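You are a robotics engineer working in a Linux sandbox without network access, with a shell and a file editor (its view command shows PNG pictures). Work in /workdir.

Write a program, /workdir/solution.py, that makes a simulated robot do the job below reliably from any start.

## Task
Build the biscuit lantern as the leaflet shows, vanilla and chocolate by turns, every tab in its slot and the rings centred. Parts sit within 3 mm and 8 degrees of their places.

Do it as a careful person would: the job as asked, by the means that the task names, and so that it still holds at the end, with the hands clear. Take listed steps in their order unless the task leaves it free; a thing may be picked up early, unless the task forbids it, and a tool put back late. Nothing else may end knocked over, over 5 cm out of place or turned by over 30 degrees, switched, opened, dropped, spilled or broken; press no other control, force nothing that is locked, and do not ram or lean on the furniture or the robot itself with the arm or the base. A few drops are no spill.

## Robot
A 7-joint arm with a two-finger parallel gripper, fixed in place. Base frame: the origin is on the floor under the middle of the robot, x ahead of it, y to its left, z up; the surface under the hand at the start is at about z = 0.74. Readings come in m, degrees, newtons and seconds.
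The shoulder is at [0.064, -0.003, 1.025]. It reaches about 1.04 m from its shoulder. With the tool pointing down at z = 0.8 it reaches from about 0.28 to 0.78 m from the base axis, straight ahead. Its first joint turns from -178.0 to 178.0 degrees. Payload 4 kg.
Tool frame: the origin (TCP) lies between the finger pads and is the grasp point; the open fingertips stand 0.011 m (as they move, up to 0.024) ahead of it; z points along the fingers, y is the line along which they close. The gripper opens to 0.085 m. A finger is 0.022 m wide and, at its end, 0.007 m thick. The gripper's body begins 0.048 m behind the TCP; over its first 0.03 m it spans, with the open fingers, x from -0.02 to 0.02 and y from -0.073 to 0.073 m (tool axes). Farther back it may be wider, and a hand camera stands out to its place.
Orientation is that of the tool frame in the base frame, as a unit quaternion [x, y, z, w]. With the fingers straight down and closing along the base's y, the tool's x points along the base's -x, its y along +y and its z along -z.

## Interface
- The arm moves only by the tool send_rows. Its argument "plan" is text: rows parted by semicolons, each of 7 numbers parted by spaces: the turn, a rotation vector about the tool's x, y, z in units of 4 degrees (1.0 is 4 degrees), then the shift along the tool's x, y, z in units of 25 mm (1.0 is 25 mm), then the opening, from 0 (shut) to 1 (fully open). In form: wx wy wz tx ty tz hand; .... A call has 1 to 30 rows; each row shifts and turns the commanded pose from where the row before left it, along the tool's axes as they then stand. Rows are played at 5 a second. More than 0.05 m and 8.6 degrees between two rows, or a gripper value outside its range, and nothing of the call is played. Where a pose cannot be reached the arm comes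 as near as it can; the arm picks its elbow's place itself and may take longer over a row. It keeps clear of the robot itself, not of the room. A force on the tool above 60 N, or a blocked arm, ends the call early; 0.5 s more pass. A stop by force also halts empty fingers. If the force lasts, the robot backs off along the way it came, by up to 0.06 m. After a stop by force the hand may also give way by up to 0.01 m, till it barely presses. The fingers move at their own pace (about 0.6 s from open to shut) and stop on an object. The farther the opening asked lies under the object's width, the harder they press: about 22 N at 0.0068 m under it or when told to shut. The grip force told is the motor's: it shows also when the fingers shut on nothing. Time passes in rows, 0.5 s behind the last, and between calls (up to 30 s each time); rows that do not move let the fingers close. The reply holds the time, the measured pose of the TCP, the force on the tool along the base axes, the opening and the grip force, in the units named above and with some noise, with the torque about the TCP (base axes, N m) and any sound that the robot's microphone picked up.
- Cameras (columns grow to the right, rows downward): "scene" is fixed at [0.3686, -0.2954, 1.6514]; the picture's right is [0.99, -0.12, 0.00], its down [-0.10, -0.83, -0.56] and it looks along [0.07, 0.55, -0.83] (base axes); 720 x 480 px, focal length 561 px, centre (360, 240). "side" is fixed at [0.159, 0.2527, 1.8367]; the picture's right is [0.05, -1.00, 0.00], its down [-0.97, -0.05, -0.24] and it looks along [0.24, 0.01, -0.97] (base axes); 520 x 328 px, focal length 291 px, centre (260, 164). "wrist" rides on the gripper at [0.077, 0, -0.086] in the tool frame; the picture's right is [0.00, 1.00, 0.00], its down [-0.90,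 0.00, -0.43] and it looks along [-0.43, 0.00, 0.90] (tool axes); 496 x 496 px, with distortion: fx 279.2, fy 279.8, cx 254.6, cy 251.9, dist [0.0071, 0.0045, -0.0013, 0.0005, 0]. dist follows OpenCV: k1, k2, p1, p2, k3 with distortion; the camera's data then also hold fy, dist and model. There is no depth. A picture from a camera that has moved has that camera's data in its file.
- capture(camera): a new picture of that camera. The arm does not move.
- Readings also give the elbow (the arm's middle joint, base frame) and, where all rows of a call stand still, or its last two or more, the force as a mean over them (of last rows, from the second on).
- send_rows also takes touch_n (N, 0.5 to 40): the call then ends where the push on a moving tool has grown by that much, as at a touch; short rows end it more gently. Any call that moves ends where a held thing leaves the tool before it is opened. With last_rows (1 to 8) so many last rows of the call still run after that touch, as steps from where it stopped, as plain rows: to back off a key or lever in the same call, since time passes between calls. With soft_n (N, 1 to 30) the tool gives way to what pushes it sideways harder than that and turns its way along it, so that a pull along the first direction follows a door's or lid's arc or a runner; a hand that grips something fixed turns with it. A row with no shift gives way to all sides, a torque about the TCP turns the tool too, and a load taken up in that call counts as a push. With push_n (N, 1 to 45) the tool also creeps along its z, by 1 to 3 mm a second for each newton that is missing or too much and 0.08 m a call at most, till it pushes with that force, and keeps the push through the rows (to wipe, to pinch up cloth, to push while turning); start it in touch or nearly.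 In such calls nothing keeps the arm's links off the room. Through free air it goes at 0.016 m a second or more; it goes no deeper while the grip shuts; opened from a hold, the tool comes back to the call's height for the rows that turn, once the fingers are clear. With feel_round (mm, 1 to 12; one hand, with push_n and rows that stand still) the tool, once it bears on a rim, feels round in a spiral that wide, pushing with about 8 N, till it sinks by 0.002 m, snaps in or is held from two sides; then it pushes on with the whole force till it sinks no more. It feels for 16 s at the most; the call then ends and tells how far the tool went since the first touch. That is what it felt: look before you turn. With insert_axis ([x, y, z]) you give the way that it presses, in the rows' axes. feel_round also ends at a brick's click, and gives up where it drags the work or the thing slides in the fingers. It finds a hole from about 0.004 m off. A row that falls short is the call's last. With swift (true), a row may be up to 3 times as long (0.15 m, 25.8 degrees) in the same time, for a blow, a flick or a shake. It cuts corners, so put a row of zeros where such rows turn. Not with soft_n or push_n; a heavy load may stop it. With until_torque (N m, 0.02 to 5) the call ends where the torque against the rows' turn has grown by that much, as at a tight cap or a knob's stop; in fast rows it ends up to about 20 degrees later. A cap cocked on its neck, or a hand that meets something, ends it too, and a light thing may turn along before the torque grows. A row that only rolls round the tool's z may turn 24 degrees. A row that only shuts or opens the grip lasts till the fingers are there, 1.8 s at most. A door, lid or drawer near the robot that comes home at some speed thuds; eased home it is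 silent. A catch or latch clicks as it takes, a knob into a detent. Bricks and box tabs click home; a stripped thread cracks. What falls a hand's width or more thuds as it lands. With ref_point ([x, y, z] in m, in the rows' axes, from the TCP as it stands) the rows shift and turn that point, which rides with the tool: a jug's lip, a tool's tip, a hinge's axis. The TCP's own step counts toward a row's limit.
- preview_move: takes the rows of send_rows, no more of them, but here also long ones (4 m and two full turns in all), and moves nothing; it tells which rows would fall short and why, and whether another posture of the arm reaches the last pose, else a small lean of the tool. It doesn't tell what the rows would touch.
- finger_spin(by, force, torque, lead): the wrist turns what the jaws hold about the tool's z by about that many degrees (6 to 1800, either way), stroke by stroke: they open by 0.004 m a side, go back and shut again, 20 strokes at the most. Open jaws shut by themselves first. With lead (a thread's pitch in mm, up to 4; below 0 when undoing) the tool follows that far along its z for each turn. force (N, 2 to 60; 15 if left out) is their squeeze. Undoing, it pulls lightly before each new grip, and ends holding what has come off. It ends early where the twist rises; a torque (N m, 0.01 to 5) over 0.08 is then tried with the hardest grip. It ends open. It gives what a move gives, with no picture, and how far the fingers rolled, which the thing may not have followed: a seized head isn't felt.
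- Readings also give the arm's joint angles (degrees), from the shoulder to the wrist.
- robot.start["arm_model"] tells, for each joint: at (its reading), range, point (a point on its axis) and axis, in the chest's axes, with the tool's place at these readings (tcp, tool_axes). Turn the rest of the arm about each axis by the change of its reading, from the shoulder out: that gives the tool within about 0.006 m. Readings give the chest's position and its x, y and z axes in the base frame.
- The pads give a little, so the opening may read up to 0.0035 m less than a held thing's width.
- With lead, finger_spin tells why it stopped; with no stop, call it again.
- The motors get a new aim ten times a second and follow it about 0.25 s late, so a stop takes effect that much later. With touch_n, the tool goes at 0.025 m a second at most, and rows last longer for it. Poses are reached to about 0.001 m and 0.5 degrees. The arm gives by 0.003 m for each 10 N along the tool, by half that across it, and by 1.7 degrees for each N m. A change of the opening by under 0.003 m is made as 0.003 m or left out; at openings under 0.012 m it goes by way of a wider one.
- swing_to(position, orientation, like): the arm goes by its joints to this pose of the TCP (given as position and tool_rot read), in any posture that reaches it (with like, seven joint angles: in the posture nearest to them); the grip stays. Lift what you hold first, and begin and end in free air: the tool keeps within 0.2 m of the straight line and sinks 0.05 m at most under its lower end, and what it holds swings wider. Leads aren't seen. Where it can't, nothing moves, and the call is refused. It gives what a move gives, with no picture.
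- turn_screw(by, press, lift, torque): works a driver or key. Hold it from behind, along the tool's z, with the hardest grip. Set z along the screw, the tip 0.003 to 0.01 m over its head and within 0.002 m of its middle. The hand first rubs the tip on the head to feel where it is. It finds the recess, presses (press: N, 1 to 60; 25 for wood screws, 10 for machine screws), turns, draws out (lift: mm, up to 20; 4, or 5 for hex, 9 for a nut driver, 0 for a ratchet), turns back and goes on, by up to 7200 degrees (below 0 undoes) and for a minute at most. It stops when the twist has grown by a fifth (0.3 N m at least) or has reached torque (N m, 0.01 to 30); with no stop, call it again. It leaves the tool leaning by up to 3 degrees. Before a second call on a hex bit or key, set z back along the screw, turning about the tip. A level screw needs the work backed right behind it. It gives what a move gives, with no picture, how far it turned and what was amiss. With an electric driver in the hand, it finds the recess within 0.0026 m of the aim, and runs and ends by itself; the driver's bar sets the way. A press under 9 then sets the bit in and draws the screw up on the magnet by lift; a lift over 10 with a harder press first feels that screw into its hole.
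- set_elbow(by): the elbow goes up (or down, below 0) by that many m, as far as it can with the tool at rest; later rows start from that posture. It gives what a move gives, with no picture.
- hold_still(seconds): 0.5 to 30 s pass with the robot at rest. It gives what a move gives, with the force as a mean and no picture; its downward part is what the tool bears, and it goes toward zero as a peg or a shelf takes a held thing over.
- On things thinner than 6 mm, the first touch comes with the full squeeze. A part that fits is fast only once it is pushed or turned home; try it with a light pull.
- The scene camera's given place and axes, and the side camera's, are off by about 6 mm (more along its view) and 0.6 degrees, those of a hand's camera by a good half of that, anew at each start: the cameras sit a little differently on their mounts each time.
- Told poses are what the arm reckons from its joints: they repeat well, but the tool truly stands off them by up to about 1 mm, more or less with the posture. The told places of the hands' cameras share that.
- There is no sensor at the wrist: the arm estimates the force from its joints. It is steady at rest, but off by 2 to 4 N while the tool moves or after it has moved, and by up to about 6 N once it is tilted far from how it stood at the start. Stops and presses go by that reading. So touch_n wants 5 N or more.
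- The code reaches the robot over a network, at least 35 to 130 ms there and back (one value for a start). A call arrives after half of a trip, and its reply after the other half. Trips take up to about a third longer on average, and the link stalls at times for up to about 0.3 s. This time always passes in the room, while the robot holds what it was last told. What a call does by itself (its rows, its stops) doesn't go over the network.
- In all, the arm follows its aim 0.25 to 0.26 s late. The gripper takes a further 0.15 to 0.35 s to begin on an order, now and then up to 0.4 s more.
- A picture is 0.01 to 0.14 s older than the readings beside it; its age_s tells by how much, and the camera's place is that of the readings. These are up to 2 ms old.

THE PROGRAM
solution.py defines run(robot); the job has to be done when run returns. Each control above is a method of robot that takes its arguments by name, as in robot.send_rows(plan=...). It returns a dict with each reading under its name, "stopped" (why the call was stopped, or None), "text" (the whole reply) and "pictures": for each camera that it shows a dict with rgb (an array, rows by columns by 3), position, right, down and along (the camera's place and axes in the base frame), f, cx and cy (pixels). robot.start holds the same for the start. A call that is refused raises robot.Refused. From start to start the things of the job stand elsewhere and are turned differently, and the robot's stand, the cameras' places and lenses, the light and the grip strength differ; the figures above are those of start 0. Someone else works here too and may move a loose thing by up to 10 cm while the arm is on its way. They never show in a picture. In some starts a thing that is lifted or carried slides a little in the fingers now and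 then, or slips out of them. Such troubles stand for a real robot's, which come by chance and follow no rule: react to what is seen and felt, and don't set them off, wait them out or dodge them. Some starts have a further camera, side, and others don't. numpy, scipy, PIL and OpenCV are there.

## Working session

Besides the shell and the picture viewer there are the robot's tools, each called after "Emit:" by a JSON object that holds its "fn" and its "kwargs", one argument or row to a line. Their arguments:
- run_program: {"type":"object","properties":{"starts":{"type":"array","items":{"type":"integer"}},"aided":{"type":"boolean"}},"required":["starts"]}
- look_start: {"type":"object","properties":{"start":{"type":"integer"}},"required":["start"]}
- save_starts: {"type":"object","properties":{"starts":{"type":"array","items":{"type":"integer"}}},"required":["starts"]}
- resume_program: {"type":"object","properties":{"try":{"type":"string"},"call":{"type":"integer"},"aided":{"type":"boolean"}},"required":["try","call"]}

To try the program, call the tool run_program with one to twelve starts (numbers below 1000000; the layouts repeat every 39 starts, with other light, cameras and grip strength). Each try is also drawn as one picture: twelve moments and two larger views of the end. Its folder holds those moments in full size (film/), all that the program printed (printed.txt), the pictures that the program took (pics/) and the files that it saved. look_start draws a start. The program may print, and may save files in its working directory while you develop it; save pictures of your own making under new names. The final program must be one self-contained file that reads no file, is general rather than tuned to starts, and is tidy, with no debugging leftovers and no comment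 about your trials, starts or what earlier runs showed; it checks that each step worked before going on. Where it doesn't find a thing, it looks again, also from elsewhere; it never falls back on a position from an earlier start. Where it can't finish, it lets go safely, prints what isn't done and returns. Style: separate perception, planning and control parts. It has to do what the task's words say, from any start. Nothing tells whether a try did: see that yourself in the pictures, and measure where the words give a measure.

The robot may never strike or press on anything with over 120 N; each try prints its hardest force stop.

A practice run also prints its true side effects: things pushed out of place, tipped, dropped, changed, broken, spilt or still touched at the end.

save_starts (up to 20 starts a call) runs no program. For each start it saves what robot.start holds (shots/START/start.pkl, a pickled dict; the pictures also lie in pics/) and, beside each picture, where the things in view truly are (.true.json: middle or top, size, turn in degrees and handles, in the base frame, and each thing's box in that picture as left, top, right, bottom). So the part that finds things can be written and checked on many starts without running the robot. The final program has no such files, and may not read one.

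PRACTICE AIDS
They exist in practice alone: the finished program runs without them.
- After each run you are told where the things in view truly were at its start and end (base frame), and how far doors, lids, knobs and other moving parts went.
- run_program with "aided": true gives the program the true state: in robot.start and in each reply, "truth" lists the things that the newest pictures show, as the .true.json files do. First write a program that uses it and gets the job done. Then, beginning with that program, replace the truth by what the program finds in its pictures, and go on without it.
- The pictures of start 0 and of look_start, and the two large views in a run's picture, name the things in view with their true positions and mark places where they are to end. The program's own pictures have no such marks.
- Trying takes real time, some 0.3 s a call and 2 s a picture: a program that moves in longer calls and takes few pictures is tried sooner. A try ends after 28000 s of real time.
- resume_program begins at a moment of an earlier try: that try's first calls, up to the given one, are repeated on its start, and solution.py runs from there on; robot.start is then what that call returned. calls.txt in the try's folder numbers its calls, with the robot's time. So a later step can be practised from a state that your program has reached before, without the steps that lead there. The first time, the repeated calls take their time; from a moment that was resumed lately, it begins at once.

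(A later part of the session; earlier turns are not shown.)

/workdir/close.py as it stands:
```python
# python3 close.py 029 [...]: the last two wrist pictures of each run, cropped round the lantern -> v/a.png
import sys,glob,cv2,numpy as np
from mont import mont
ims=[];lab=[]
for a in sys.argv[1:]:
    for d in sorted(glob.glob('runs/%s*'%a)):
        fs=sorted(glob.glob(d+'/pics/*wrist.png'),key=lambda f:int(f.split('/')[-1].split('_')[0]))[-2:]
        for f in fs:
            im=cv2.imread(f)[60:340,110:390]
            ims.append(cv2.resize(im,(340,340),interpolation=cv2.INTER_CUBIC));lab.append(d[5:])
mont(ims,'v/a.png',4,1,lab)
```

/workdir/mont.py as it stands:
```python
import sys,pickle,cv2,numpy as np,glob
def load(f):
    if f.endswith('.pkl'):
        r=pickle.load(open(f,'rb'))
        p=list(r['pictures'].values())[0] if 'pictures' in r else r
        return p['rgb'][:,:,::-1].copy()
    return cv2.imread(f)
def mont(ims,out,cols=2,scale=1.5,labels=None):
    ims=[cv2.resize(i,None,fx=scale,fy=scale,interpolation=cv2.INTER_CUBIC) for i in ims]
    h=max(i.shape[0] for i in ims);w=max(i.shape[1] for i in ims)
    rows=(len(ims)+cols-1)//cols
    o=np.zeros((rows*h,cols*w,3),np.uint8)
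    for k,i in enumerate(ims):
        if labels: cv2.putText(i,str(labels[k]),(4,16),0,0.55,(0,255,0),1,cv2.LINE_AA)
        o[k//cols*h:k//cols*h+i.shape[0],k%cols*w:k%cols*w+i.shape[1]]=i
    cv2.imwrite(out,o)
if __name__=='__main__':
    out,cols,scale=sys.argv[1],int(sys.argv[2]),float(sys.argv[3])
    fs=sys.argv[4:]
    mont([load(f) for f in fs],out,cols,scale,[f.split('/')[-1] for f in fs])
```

View /workdir/v/a.png

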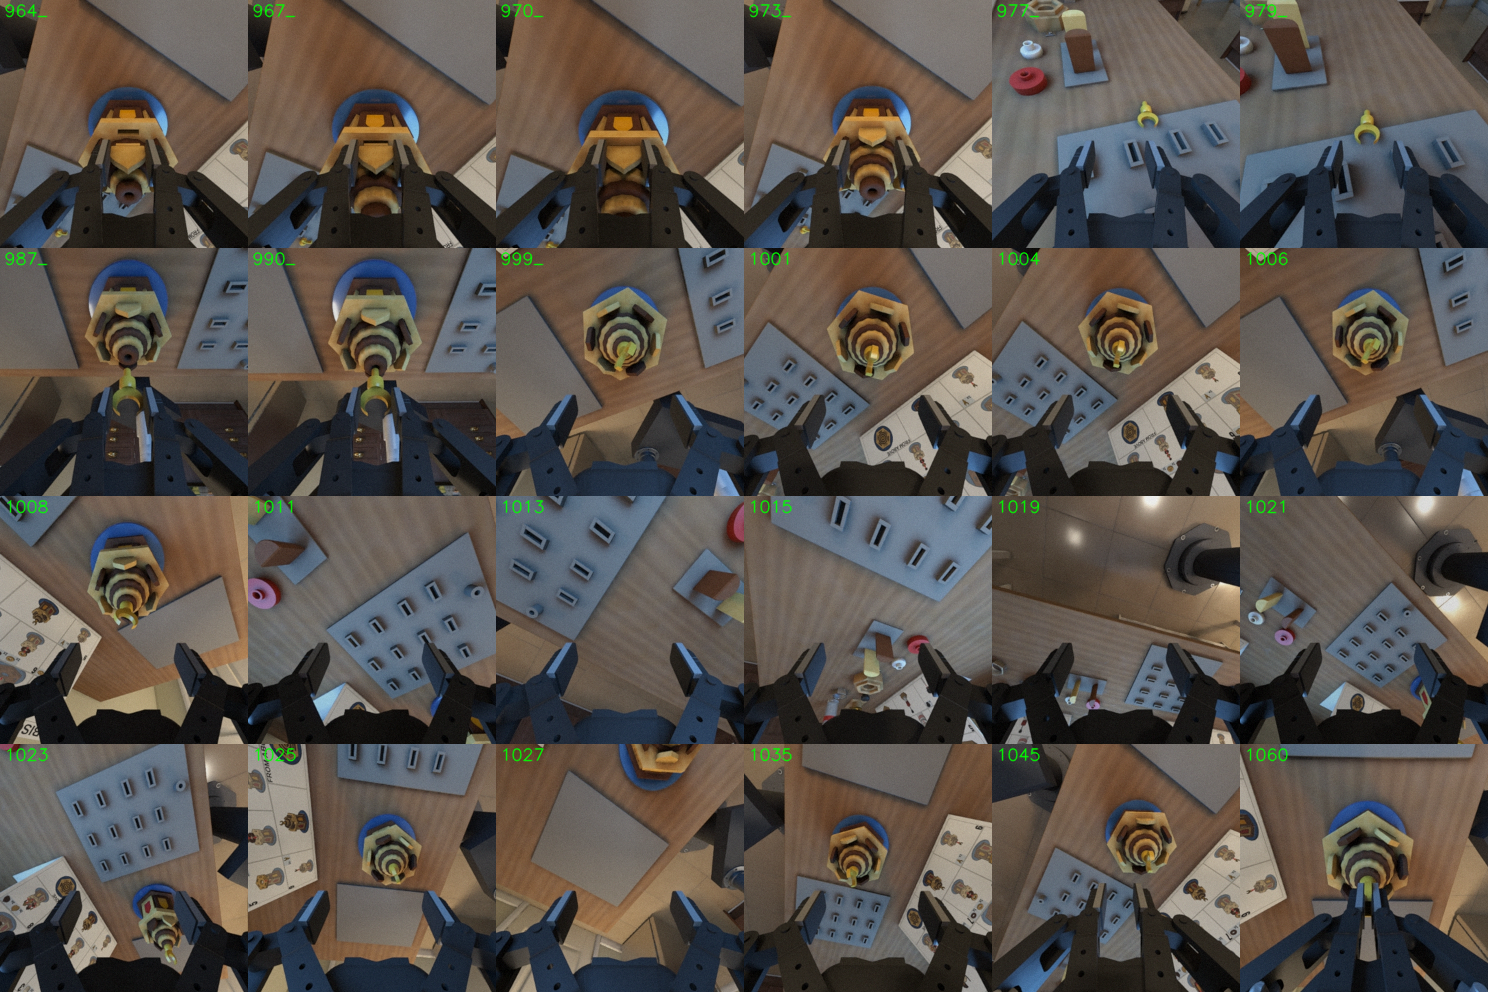

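Emit:
{"fn": "run_program", "kwargs": {
  "starts": [122,123,124,125,126,128,131,132]
}}

```text
start 122: the program ran to its end; ended at 1388 s after 912 calls; force stops 0; side effects: none; picture: runs/031_start122/film.png
truly, at the start (base frame, m): vanilla window biscuit middle [0.565, -0.193, 0.799], turned -89.0 degrees; chocolate leaf biscuit middle [0.43, -0.195, 0.775], turned -89.0 degrees; chocolate window biscuit middle [0.5, -0.194, 0.799], turned -89.0 degrees; vanilla leaf biscuit middle [0.37, -0.196, 0.775], turned -89.0 degrees; vanilla window biscuit middle [0.566, -0.278, 0.799], turned -89.0 degrees; chocolate leaf biscuit middle [0.431, -0.28, 0.775], turned -89.0 degrees; chocolate window biscuit middle [0.501, -0.279, 0.799], turned -89.0 degrees; vanilla leaf biscuit middle [0.371, -0.281, 0.775], turned -89.0 degrees; vanilla window biscuit middle [0.567, -0.363, 0.799], turned -89.0 degrees; chocolate leaf biscuit middle [0.432, -0.365, 0.775], turned -89.0 degrees; chocolate window biscuit middle [0.502, -0.364, 0.799], turned -89.0 degrees; vanilla leaf biscuit middle [0.372, -0.366, 0.775], turned -89.0 degrees; battery candle middle [0.344, -0.143, 0.774], turned 100.0 degrees; roof biscuit middle [0.338, 0.212, 0.757], turned -116.0 degrees; largest ring biscuit middle [0.529, 0.157, 0.755], turned -31.0 degrees; large ring biscuit middle [0.57, 0.338, 0.755], turned -97.0 degrees
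truly, at the end (base frame, m): vanilla window biscuit middle [0.422, 0.0, 0.801], turned -90.0 degrees; chocolate leaf biscuit middle [0.494, -0.042, 0.871], turned -151.0 degrees; chocolate window biscuit middle [0.446, -0.042, 0.801], turned 150.0 degrees; vanilla leaf biscuit middle [0.447, 0.041, 0.871], turned 30.0 degrees; vanilla window biscuit middle [0.494, -0.042, 0.801], turned -150.0 degrees; chocolate leaf biscuit middle [0.423, 0.0, 0.871], turned -90.0 degrees; chocolate window biscuit middle [0.518, 0.0, 0.801], turned -90.0 degrees; vanilla leaf biscuit middle [0.447, -0.042, 0.871], turned -30.0 degrees; vanilla window biscuit middle [0.494, 0.042, 0.801], turned -30.0 degrees; chocolate leaf biscuit middle [0.495, 0.042, 0.871], turned -30.0 degrees; chocolate window biscuit middle [0.446, 0.041, 0.801], turned 30.0 degrees; vanilla leaf biscuit middle [0.518, -0.001, 0.871], turned -90.0 degrees; battery candle middle [0.469, 0.0, 0.776], turned 123.0 degrees; roof biscuit middle [0.47, 0.0, 0.851], turned -30.0 degrees; largest ring biscuit middle [0.471, -0.001, 0.863], turned 0.0 degrees; large ring biscuit middle [0.47, 0.0, 0.874], turned -158.0 degrees
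Trying again: the middle ring was not where it was seen.

start 123: the program ran to its end; ended at 1284 s after 913 calls; force stops 0; side effects: none; picture: runs/031_start123/film.png
truly, at the start (base frame, m): vanilla window biscuit middle [0.558, 0.337, 0.799], turned -47.0 degrees; chocolate leaf biscuit middle [0.459, 0.244, 0.775], turned -47.0 degrees; chocolate window biscuit middle [0.51, 0.292, 0.799], turned -47.0 degrees; vanilla leaf biscuit middle [0.415, 0.204, 0.775], turned -47.0 degrees; vanilla window biscuit middle [0.616, 0.274, 0.799], turned -47.0 degrees; chocolate leaf biscuit middle [0.517, 0.182, 0.775], turned -47.0 degrees; chocolate window biscuit middle [0.568, 0.23, 0.799], turned -47.0 degrees; vanilla leaf biscuit middle [0.473, 0.141, 0.775], turned -47.0 degrees; vanilla window biscuit middle [0.674, 0.212, 0.799], turned -47.0 degrees; chocolate leaf biscuit middle [0.575, 0.12, 0.775], turned -47.0 degrees; chocolate window biscuit middle [0.626, 0.168, 0.799], turned -47.0 degrees; vanilla leaf biscuit middle [0.531, 0.079, 0.775], turned -47.0 degrees; battery candle middle [0.345, 0.19, 0.774], turned -108.0 degrees; roof biscuit middle [0.075, 0.462, 0.757], turned 7.0 degrees; largest ring biscuit middle [0.274, 0.607, 0.755], turned -163.0 degrees; large ring biscuit middle [0.182, 0.761, 0.755], turned -28.0 degrees
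truly, at the end (base frame, m): vanilla window biscuit middle [0.298, 0.369, 0.801], turned -45.0 degrees; chocolate leaf biscuit middle [0.298, 0.37, 0.871], turned -45.0 degrees; chocolate window biscuit middle [0.345, 0.357, 0.801], turned 15.0 degrees; vanilla leaf biscuit middle [0.345, 0.357, 0.871], turned 15.0 degrees; vanilla window biscuit middle [0.379, 0.391, 0.801], turned -105.0 degrees; chocolate leaf biscuit middle [0.379, 0.391, 0.871], turned -105.0 degrees; chocolate window biscuit middle [0.367, 0.437, 0.801], turned 135.0 degrees; vanilla leaf biscuit middle [0.367, 0.438, 0.871], turned -46.0 degrees; vanilla window biscuit middle [0.32, 0.449, 0.801], turned -165.0 degrees; chocolate leaf biscuit middle [0.32, 0.449, 0.871], turned 15.0 degrees; chocolate window biscuit middle [0.286, 0.416, 0.801], turned -105.0 degrees; vanilla leaf biscuit middle [0.286, 0.416, 0.871], turned 75.0 degrees; battery candle middle [0.332, 0.403, 0.776], turned -70.0 degrees; roof biscuit middle [0.332, 0.404, 0.851], turned 15.0 degrees; largest ring biscuit middle [0.333, 0.403, 0.863], turned -22.0 degrees; large ring biscuit middle [0.332, 0.404, 0.874], turned 68.0 degrees

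start 124: the program ran to its end; ended at 1391 s after 963 calls; force stops 0; side effects: none; picture: runs/031_start124/film.png
truly, at the start (base frame, m): vanilla window biscuit middle [0.524, 0.338, 0.799], turned -40.0 degrees; chocolate leaf biscuit middle [0.438, 0.234, 0.775], turned -40.0 degrees; chocolate window biscuit middle [0.483, 0.288, 0.799], turned -40.0 degrees; vanilla leaf biscuit middle [0.399, 0.188, 0.775], turned -40.0 degrees; vanilla window biscuit middle [0.589, 0.283, 0.799], turned -40.0 degrees; chocolate leaf biscuit middle [0.503, 0.18, 0.775], turned -40.0 degrees; chocolate window biscuit middle [0.548, 0.233, 0.799], turned -40.0 degrees; vanilla leaf biscuit middle [0.464, 0.134, 0.775], turned -40.0 degrees; vanilla window biscuit middle [0.655, 0.228, 0.799], turned -40.0 degrees; chocolate leaf biscuit middle [0.568, 0.125, 0.775], turned -40.0 degrees; chocolate window biscuit middle [0.613, 0.179, 0.799], turned -40.0 degrees; vanilla leaf biscuit middle [0.529, 0.079, 0.775], turned -40.0 degrees; battery candle middle [0.317, 0.165, 0.774], turned 57.0 degrees; roof biscuit middle [0.098, 0.467, 0.757], turned -16.0 degrees; largest ring biscuit middle [0.276, 0.567, 0.755], turned 129.0 degrees; large ring biscuit middle [0.15, 0.744, 0.755], turned -46.0 degrees
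truly, at the end (base frame, m): vanilla window biscuit middle [0.298, 0.369, 0.801], turned -45.0 degrees; chocolate leaf biscuit middle [0.299, 0.37, 0.871], turned -45.0 degrees; chocolate window biscuit middle [0.345, 0.357, 0.801], turned -165.0 degrees; vanilla leaf biscuit middle [0.345, 0.357, 0.871], turned 15.0 degrees; vanilla window biscuit middle [0.379, 0.391, 0.801], turned -105.0 degrees; chocolate leaf biscuit middle [0.379, 0.391, 0.871], turned -105.0 degrees; chocolate window biscuit middle [0.366, 0.438, 0.801], turned 135.0 degrees; vanilla leaf biscuit middle [0.286, 0.417, 0.871], turned -105.0 degrees; vanilla window biscuit middle [0.32, 0.449, 0.801], turned -165.0 degrees; chocolate leaf biscuit middle [0.32, 0.45, 0.871], turned 15.0 degrees; chocolate window biscuit middle [0.286, 0.416, 0.801], turned -105.0 degrees; vanilla leaf biscuit middle [0.366, 0.438, 0.871], turned -45.0 degrees; battery candle middle [0.332, 0.402, 0.776], turned 145.0 degrees; roof biscuit middle [0.333, 0.404, 0.851], turned -45.0 degrees; largest ring biscuit middle [0.334, 0.404, 0.863], turned -135.0 degrees; large ring biscuit middle [0.333, 0.404, 0.874], turned 180.0 degrees
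Trying again: the small ring was not where it was seen.

start 125: the program ran to its end; ended at 1334 s after 930 calls; force stops 0; side effects: none; picture: runs/031_start125/film.png
truly, at the start (base frame, m): vanilla window biscuit middle [0.633, 0.237, 0.799], turned -47.0 degrees; chocolate leaf biscuit middle [0.535, 0.144, 0.775], turned -47.0 degrees; chocolate window biscuit middle [0.585, 0.192, 0.799], turned -47.0 degrees; vanilla leaf biscuit middle [0.491, 0.103, 0.775], turned -47.0 degrees; vanilla window biscuit middle [0.691, 0.175, 0.799], turned -47.0 degrees; chocolate leaf biscuit middle [0.593, 0.083, 0.775], turned -47.0 degrees; chocolate window biscuit middle [0.644, 0.131, 0.799], turned -47.0 degrees; vanilla leaf biscuit middle [0.549, 0.041, 0.775], turned -47.0 degrees; vanilla window biscuit middle [0.749, 0.114, 0.799], turned -47.0 degrees; chocolate leaf biscuit middle [0.651, 0.021, 0.775], turned -47.0 degrees; chocolate window biscuit middle [0.702, 0.069, 0.799], turned -47.0 degrees; vanilla leaf biscuit middle [0.608, -0.02, 0.775], turned -47.0 degrees; battery candle middle [0.451, 0.054, 0.774], turned -53.0 degrees; roof biscuit middle [0.176, 0.344, 0.757], turned -54.0 degrees; largest ring biscuit middle [0.333, 0.521, 0.755], turned -44.0 degrees; large ring biscuit middle [0.271, 0.617, 0.755], turned 124.0 degrees
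truly, at the end (base frame, m): vanilla window biscuit middle [0.404, 0.263, 0.801], turned -45.0 degrees; chocolate leaf biscuit middle [0.405, 0.264, 0.871], turned -45.0 degrees; chocolate window biscuit middle [0.451, 0.251, 0.801], turned -165.0 degrees; vanilla leaf biscuit middle [0.451, 0.251, 0.871], turned -165.0 degrees; vanilla window biscuit middle [0.485, 0.285, 0.801], turned -105.0 degrees; chocolate leaf biscuit middle [0.485, 0.285, 0.871], turned -105.0 degrees; chocolate window biscuit middle [0.472, 0.331, 0.801], turned 135.0 degrees; vanilla leaf biscuit middle [0.473, 0.332, 0.871], turned -45.0 degrees; vanilla window biscuit middle [0.426, 0.343, 0.801], turned -165.0 degrees; chocolate leaf biscuit middle [0.426, 0.345, 0.871], turned 15.0 degrees; chocolate window biscuit middle [0.391, 0.31, 0.801], turned 75.0 degrees; vanilla leaf biscuit middle [0.393, 0.311, 0.871], turned 75.0 degrees; battery candle middle [0.438, 0.296, 0.776], turned -5.0 degrees; roof biscuit middle [0.438, 0.298, 0.851], turned -45.0 degrees; largest ring biscuit middle [0.439, 0.298, 0.863], turned -112.0 degrees; large ring biscuit middle [0.438, 0.297, 0.874], turned 90.0 degrees
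Trying again: the middle ring was not where it was seen.

start 126: the program ran to its end; ended at 1367 s after 946 calls; force stops 0; side effects: none; picture: runs/031_start126/film.png
truly, at the start (base frame, m): vanilla window biscuit middle [0.616, 0.279, 0.799], turned -45.0 degrees; chocolate leaf biscuit middle [0.521, 0.183, 0.775], turned -45.0 degrees; chocolate window biscuit middle [0.571, 0.233, 0.799], turned -45.0 degrees; vanilla leaf biscuit middle [0.479, 0.141, 0.775], turned -45.0 degrees; vanilla window biscuit middle [0.677, 0.219, 0.799], turned -45.0 degrees; chocolate leaf biscuit middle [0.582, 0.123, 0.775], turned -45.0 degrees; chocolate window biscuit middle [0.631, 0.173, 0.799], turned -45.0 degrees; vanilla leaf biscuit middle [0.539, 0.081, 0.775], turned -45.0 degrees; vanilla window biscuit middle [0.737, 0.159, 0.799], turned -45.0 degrees; chocolate leaf biscuit middle [0.642, 0.064, 0.775], turned -45.0 degrees; chocolate window biscuit middle [0.691, 0.113, 0.799], turned -45.0 degrees; vanilla leaf biscuit middle [0.6, 0.021, 0.775], turned -45.0 degrees; battery candle middle [0.434, 0.128, 0.774], turned 71.0 degrees; roof biscuit middle [0.151, 0.415, 0.757], turned -75.0 degrees; largest ring biscuit middle [0.286, 0.569, 0.755], turned -81.0 degrees; large ring biscuit middle [0.214, 0.669, 0.755], turned -143.0 degrees
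truly, at the end (base frame, m): vanilla window biscuit middle [0.369, 0.298, 0.801], turned -45.0 degrees; chocolate leaf biscuit middle [0.369, 0.298, 0.871], turned -45.0 degrees; chocolate window biscuit middle [0.415, 0.286, 0.801], turned -165.0 degrees; vanilla leaf biscuit middle [0.416, 0.286, 0.871], turned -165.0 degrees; vanilla window biscuit middle [0.449, 0.319, 0.801], turned -105.0 degrees; chocolate leaf biscuit middle [0.449, 0.32, 0.871], turned -105.0 degrees; chocolate window biscuit middle [0.437, 0.367, 0.801], turned 135.0 degrees; vanilla leaf biscuit middle [0.436, 0.366, 0.871], turned -45.0 degrees; vanilla window biscuit middle [0.391, 0.379, 0.801], turned 15.0 degrees; chocolate leaf biscuit middle [0.391, 0.379, 0.871], turned -164.0 degrees; chocolate window biscuit middle [0.357, 0.345, 0.801], turned 75.0 degrees; vanilla leaf biscuit middle [0.357, 0.344, 0.871], turned 75.0 degrees; battery candle middle [0.404, 0.333, 0.776], turned 109.0 degrees; roof biscuit middle [0.403, 0.332, 0.851], turned 135.0 degrees; largest ring biscuit middle [0.403, 0.332, 0.863], turned -90.0 degrees; large ring biscuit middle [0.403, 0.332, 0.874], turned -157.0 degrees
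Trying again: the largest ring was not where it was seen.

start 128: the program ran to its end; ended at 1355 s after 934 calls; force stops 0; side effects: none; picture: runs/031_start128/film.png
truly, at the start (base frame, m): vanilla window biscuit middle [0.496, 0.364, 0.799], turned -43.0 degrees; chocolate leaf biscuit middle [0.405, 0.265, 0.775], turned -43.0 degrees; chocolate window biscuit middle [0.452, 0.316, 0.799], turned -43.0 degrees; vanilla leaf biscuit middle [0.364, 0.221, 0.775], turned -43.0 degrees; vanilla window biscuit middle [0.559, 0.307, 0.799], turned -43.0 degrees; chocolate leaf biscuit middle [0.468, 0.207, 0.775], turned -43.0 degrees; chocolate window biscuit middle [0.515, 0.259, 0.799], turned -43.0 degrees; vanilla leaf biscuit middle [0.427, 0.163, 0.775], turned -43.0 degrees; vanilla window biscuit middle [0.621, 0.249, 0.799], turned -43.0 degrees; chocolate leaf biscuit middle [0.53, 0.15, 0.775], turned -43.0 degrees; chocolate window biscuit middle [0.577, 0.201, 0.799], turned -43.0 degrees; vanilla leaf biscuit middle [0.49, 0.106, 0.775], turned -43.0 degrees; battery candle middle [0.273, 0.226, 0.769], turned 121.0 degrees; roof biscuit middle [0.067, 0.52, 0.757], turned -43.0 degrees; largest ring biscuit middle [0.207, 0.617, 0.755], turned 92.0 degrees; large ring biscuit middle [0.134, 0.797, 0.755], turned 50.0 degrees
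truly, at the end (base frame, m): vanilla window biscuit middle [0.263, 0.404, 0.801], turned -45.0 degrees; chocolate leaf biscuit middle [0.263, 0.405, 0.871], turned -46.0 degrees; chocolate window biscuit middle [0.31, 0.392, 0.801], turned -165.0 degrees; vanilla leaf biscuit middle [0.332, 0.473, 0.871], turned -46.0 degrees; vanilla window biscuit middle [0.344, 0.426, 0.801], turned -105.0 degrees; chocolate leaf biscuit middle [0.344, 0.426, 0.871], turned 74.0 degrees; chocolate window biscuit middle [0.331, 0.473, 0.801], turned 135.0 degrees; vanilla leaf biscuit middle [0.31, 0.392, 0.871], turned 15.0 degrees; vanilla window biscuit middle [0.284, 0.485, 0.801], turned -165.0 degrees; chocolate leaf biscuit middle [0.285, 0.486, 0.871], turned 15.0 degrees; chocolate window biscuit middle [0.251, 0.451, 0.801], turned -105.0 degrees; vanilla leaf biscuit middle [0.251, 0.451, 0.871], turned -105.0 degrees; battery candle middle [0.297, 0.439, 0.776], turned 72.0 degrees; roof biscuit middle [0.297, 0.439, 0.851], turned 135.0 degrees; largest ring biscuit middle [0.298, 0.438, 0.863], turned 112.0 degrees; large ring biscuit middle [0.297, 0.439, 0.874], turned 90.0 degrees
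Trying again: the small ring lies otherwise than it seemed.

start 131: the program ran to its end; ended at 1447 s after 977 calls; force stops 0; side effects: none; picture: runs/031_start131/film.png
truly, at the start (base frame, m): vanilla window biscuit middle [0.583, -0.105, 0.799], turned -95.0 degrees; chocolate leaf biscuit middle [0.448, -0.092, 0.775], turned -95.0 degrees; chocolate window biscuit middle [0.518, -0.099, 0.799], turned -95.0 degrees; vanilla leaf biscuit middle [0.389, -0.087, 0.775], turned -95.0 degrees; vanilla window biscuit middle [0.575, -0.189, 0.799], turned -95.0 degrees; chocolate leaf biscuit middle [0.441, -0.177, 0.775], turned -95.0 degrees; chocolate window biscuit middle [0.51, -0.183, 0.799], turned -95.0 degrees; vanilla leaf biscuit middle [0.381, -0.171, 0.775], turned -95.0 degrees; vanilla window biscuit middle [0.567, -0.274, 0.799], turned -95.0 degrees; chocolate leaf biscuit middle [0.433, -0.261, 0.775], turned -95.0 degrees; chocolate window biscuit middle [0.502, -0.268, 0.799], turned -95.0 degrees; vanilla leaf biscuit middle [0.373, -0.256, 0.775], turned -95.0 degrees; battery candle middle [0.305, -0.075, 0.774], turned 61.0 degrees; roof biscuit middle [0.327, 0.3, 0.757], turned -180.0 degrees; largest ring biscuit middle [0.556, 0.326, 0.755], turned -91.0 degrees; large ring biscuit middle [0.611, 0.479, 0.755], turned -6.0 degrees
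truly, at the end (base frame, m): vanilla window biscuit middle [0.422, 0.1, 0.801], turned -90.0 degrees; chocolate leaf biscuit middle [0.495, 0.058, 0.871], turned 30.0 degrees; chocolate window biscuit middle [0.446, 0.058, 0.801], turned 150.0 degrees; vanilla leaf biscuit middle [0.448, 0.142, 0.871], turned 30.0 degrees; vanilla window biscuit middle [0.494, 0.058, 0.801], turned -150.0 degrees; chocolate leaf biscuit middle [0.496, 0.142, 0.871], turned -30.0 degrees; chocolate window biscuit middle [0.518, 0.1, 0.801], turned 90.0 degrees; vanilla leaf biscuit middle [0.519, 0.1, 0.871], turned -90.0 degrees; vanilla window biscuit middle [0.494, 0.142, 0.801], turned 150.0 degrees; chocolate leaf biscuit middle [0.423, 0.1, 0.871], turned -90.0 degrees; chocolate window biscuit middle [0.447, 0.142, 0.801], turned -150.0 degrees; vanilla leaf biscuit middle [0.448, 0.058, 0.871], turned -30.0 degrees; battery candle middle [0.47, 0.1, 0.776], turned 144.0 degrees; roof biscuit middle [0.471, 0.1, 0.851], turned -30.0 degrees; largest ring biscuit middle [0.471, 0.1, 0.863], turned -22.0 degrees; large ring biscuit middle [0.471, 0.1, 0.874], turned -158.0 degrees
Trying again: the largest ring slipped out of the fingers.

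start 132: the program ran to its end; ended at 1390 s after 910 calls; force stops 0; side effects: none; picture: runs/031_start132/film.png
truly, at the start (base frame, m): vanilla window biscuit middle [0.57, -0.18, 0.799], turned -86.0 degrees; chocolate leaf biscuit middle [0.435, -0.19, 0.775], turned -86.0 degrees; chocolate window biscuit middle [0.505, -0.185, 0.799], turned -86.0 degrees; vanilla leaf biscuit middle [0.376, -0.195, 0.775], turned -86.0 degrees; vanilla window biscuit middle [0.577, -0.264, 0.799], turned -86.0 degrees; chocolate leaf biscuit middle [0.442, -0.275, 0.775], turned -86.0 degrees; chocolate window biscuit middle [0.512, -0.27, 0.799], turned -86.0 degrees; vanilla leaf biscuit middle [0.382, -0.28, 0.775], turned -86.0 degrees; vanilla window biscuit middle [0.583, -0.349, 0.799], turned -86.0 degrees; chocolate leaf biscuit middle [0.449, -0.36, 0.775], turned -86.0 degrees; chocolate window biscuit middle [0.518, -0.354, 0.799], turned -86.0 degrees; vanilla leaf biscuit middle [0.389, -0.364, 0.775], turned -86.0 degrees; battery candle middle [0.311, -0.172, 0.774], turned 74.0 degrees; roof biscuit middle [0.315, 0.224, 0.757], turned -109.0 degrees; largest ring biscuit middle [0.574, 0.187, 0.755], turned -137.0 degrees; large ring biscuit middle [0.566, 0.356, 0.755], turned 56.0 degrees
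truly, at the end (base frame, m): vanilla window biscuit middle [0.422, 0.001, 0.801], turned -90.0 degrees; chocolate leaf biscuit middle [0.494, 0.043, 0.871], turned -29.0 degrees; chocolate window biscuit middle [0.446, -0.04, 0.801], turned 150.0 degrees; vanilla leaf biscuit middle [0.446, 0.042, 0.871], turned 30.0 degrees; vanilla window biscuit middle [0.494, -0.041, 0.801], turned -150.0 degrees; chocolate leaf biscuit middle [0.422, 0.001, 0.871], turned -89.0 degrees; chocolate window biscuit middle [0.518, 0.0, 0.801], turned 90.0 degrees; vanilla leaf biscuit middle [0.518, 0.001, 0.871], turned -90.0 degrees; vanilla window biscuit middle [0.494, 0.042, 0.801], turned -30.0 degrees; chocolate leaf biscuit middle [0.494, -0.041, 0.871], turned -150.0 degrees; chocolate window biscuit middle [0.445, 0.042, 0.801], turned 30.0 degrees; vanilla leaf biscuit middle [0.447, -0.041, 0.871], turned -30.0 degrees; battery candle middle [0.469, 0.001, 0.776], turned 89.0 degrees; roof biscuit middle [0.47, 0.001, 0.851], turned 90.0 degrees; largest ring biscuit middle [0.47, 0.001, 0.863], turned 23.0 degrees; large ring biscuit middle [0.47, 0.0, 0.874], turned 90.0 degrees
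Trying again: the small ring lies otherwise than it seemed.
```

```bash
cd /workdir; python3 close.py 031
```

```text
(no output)
```

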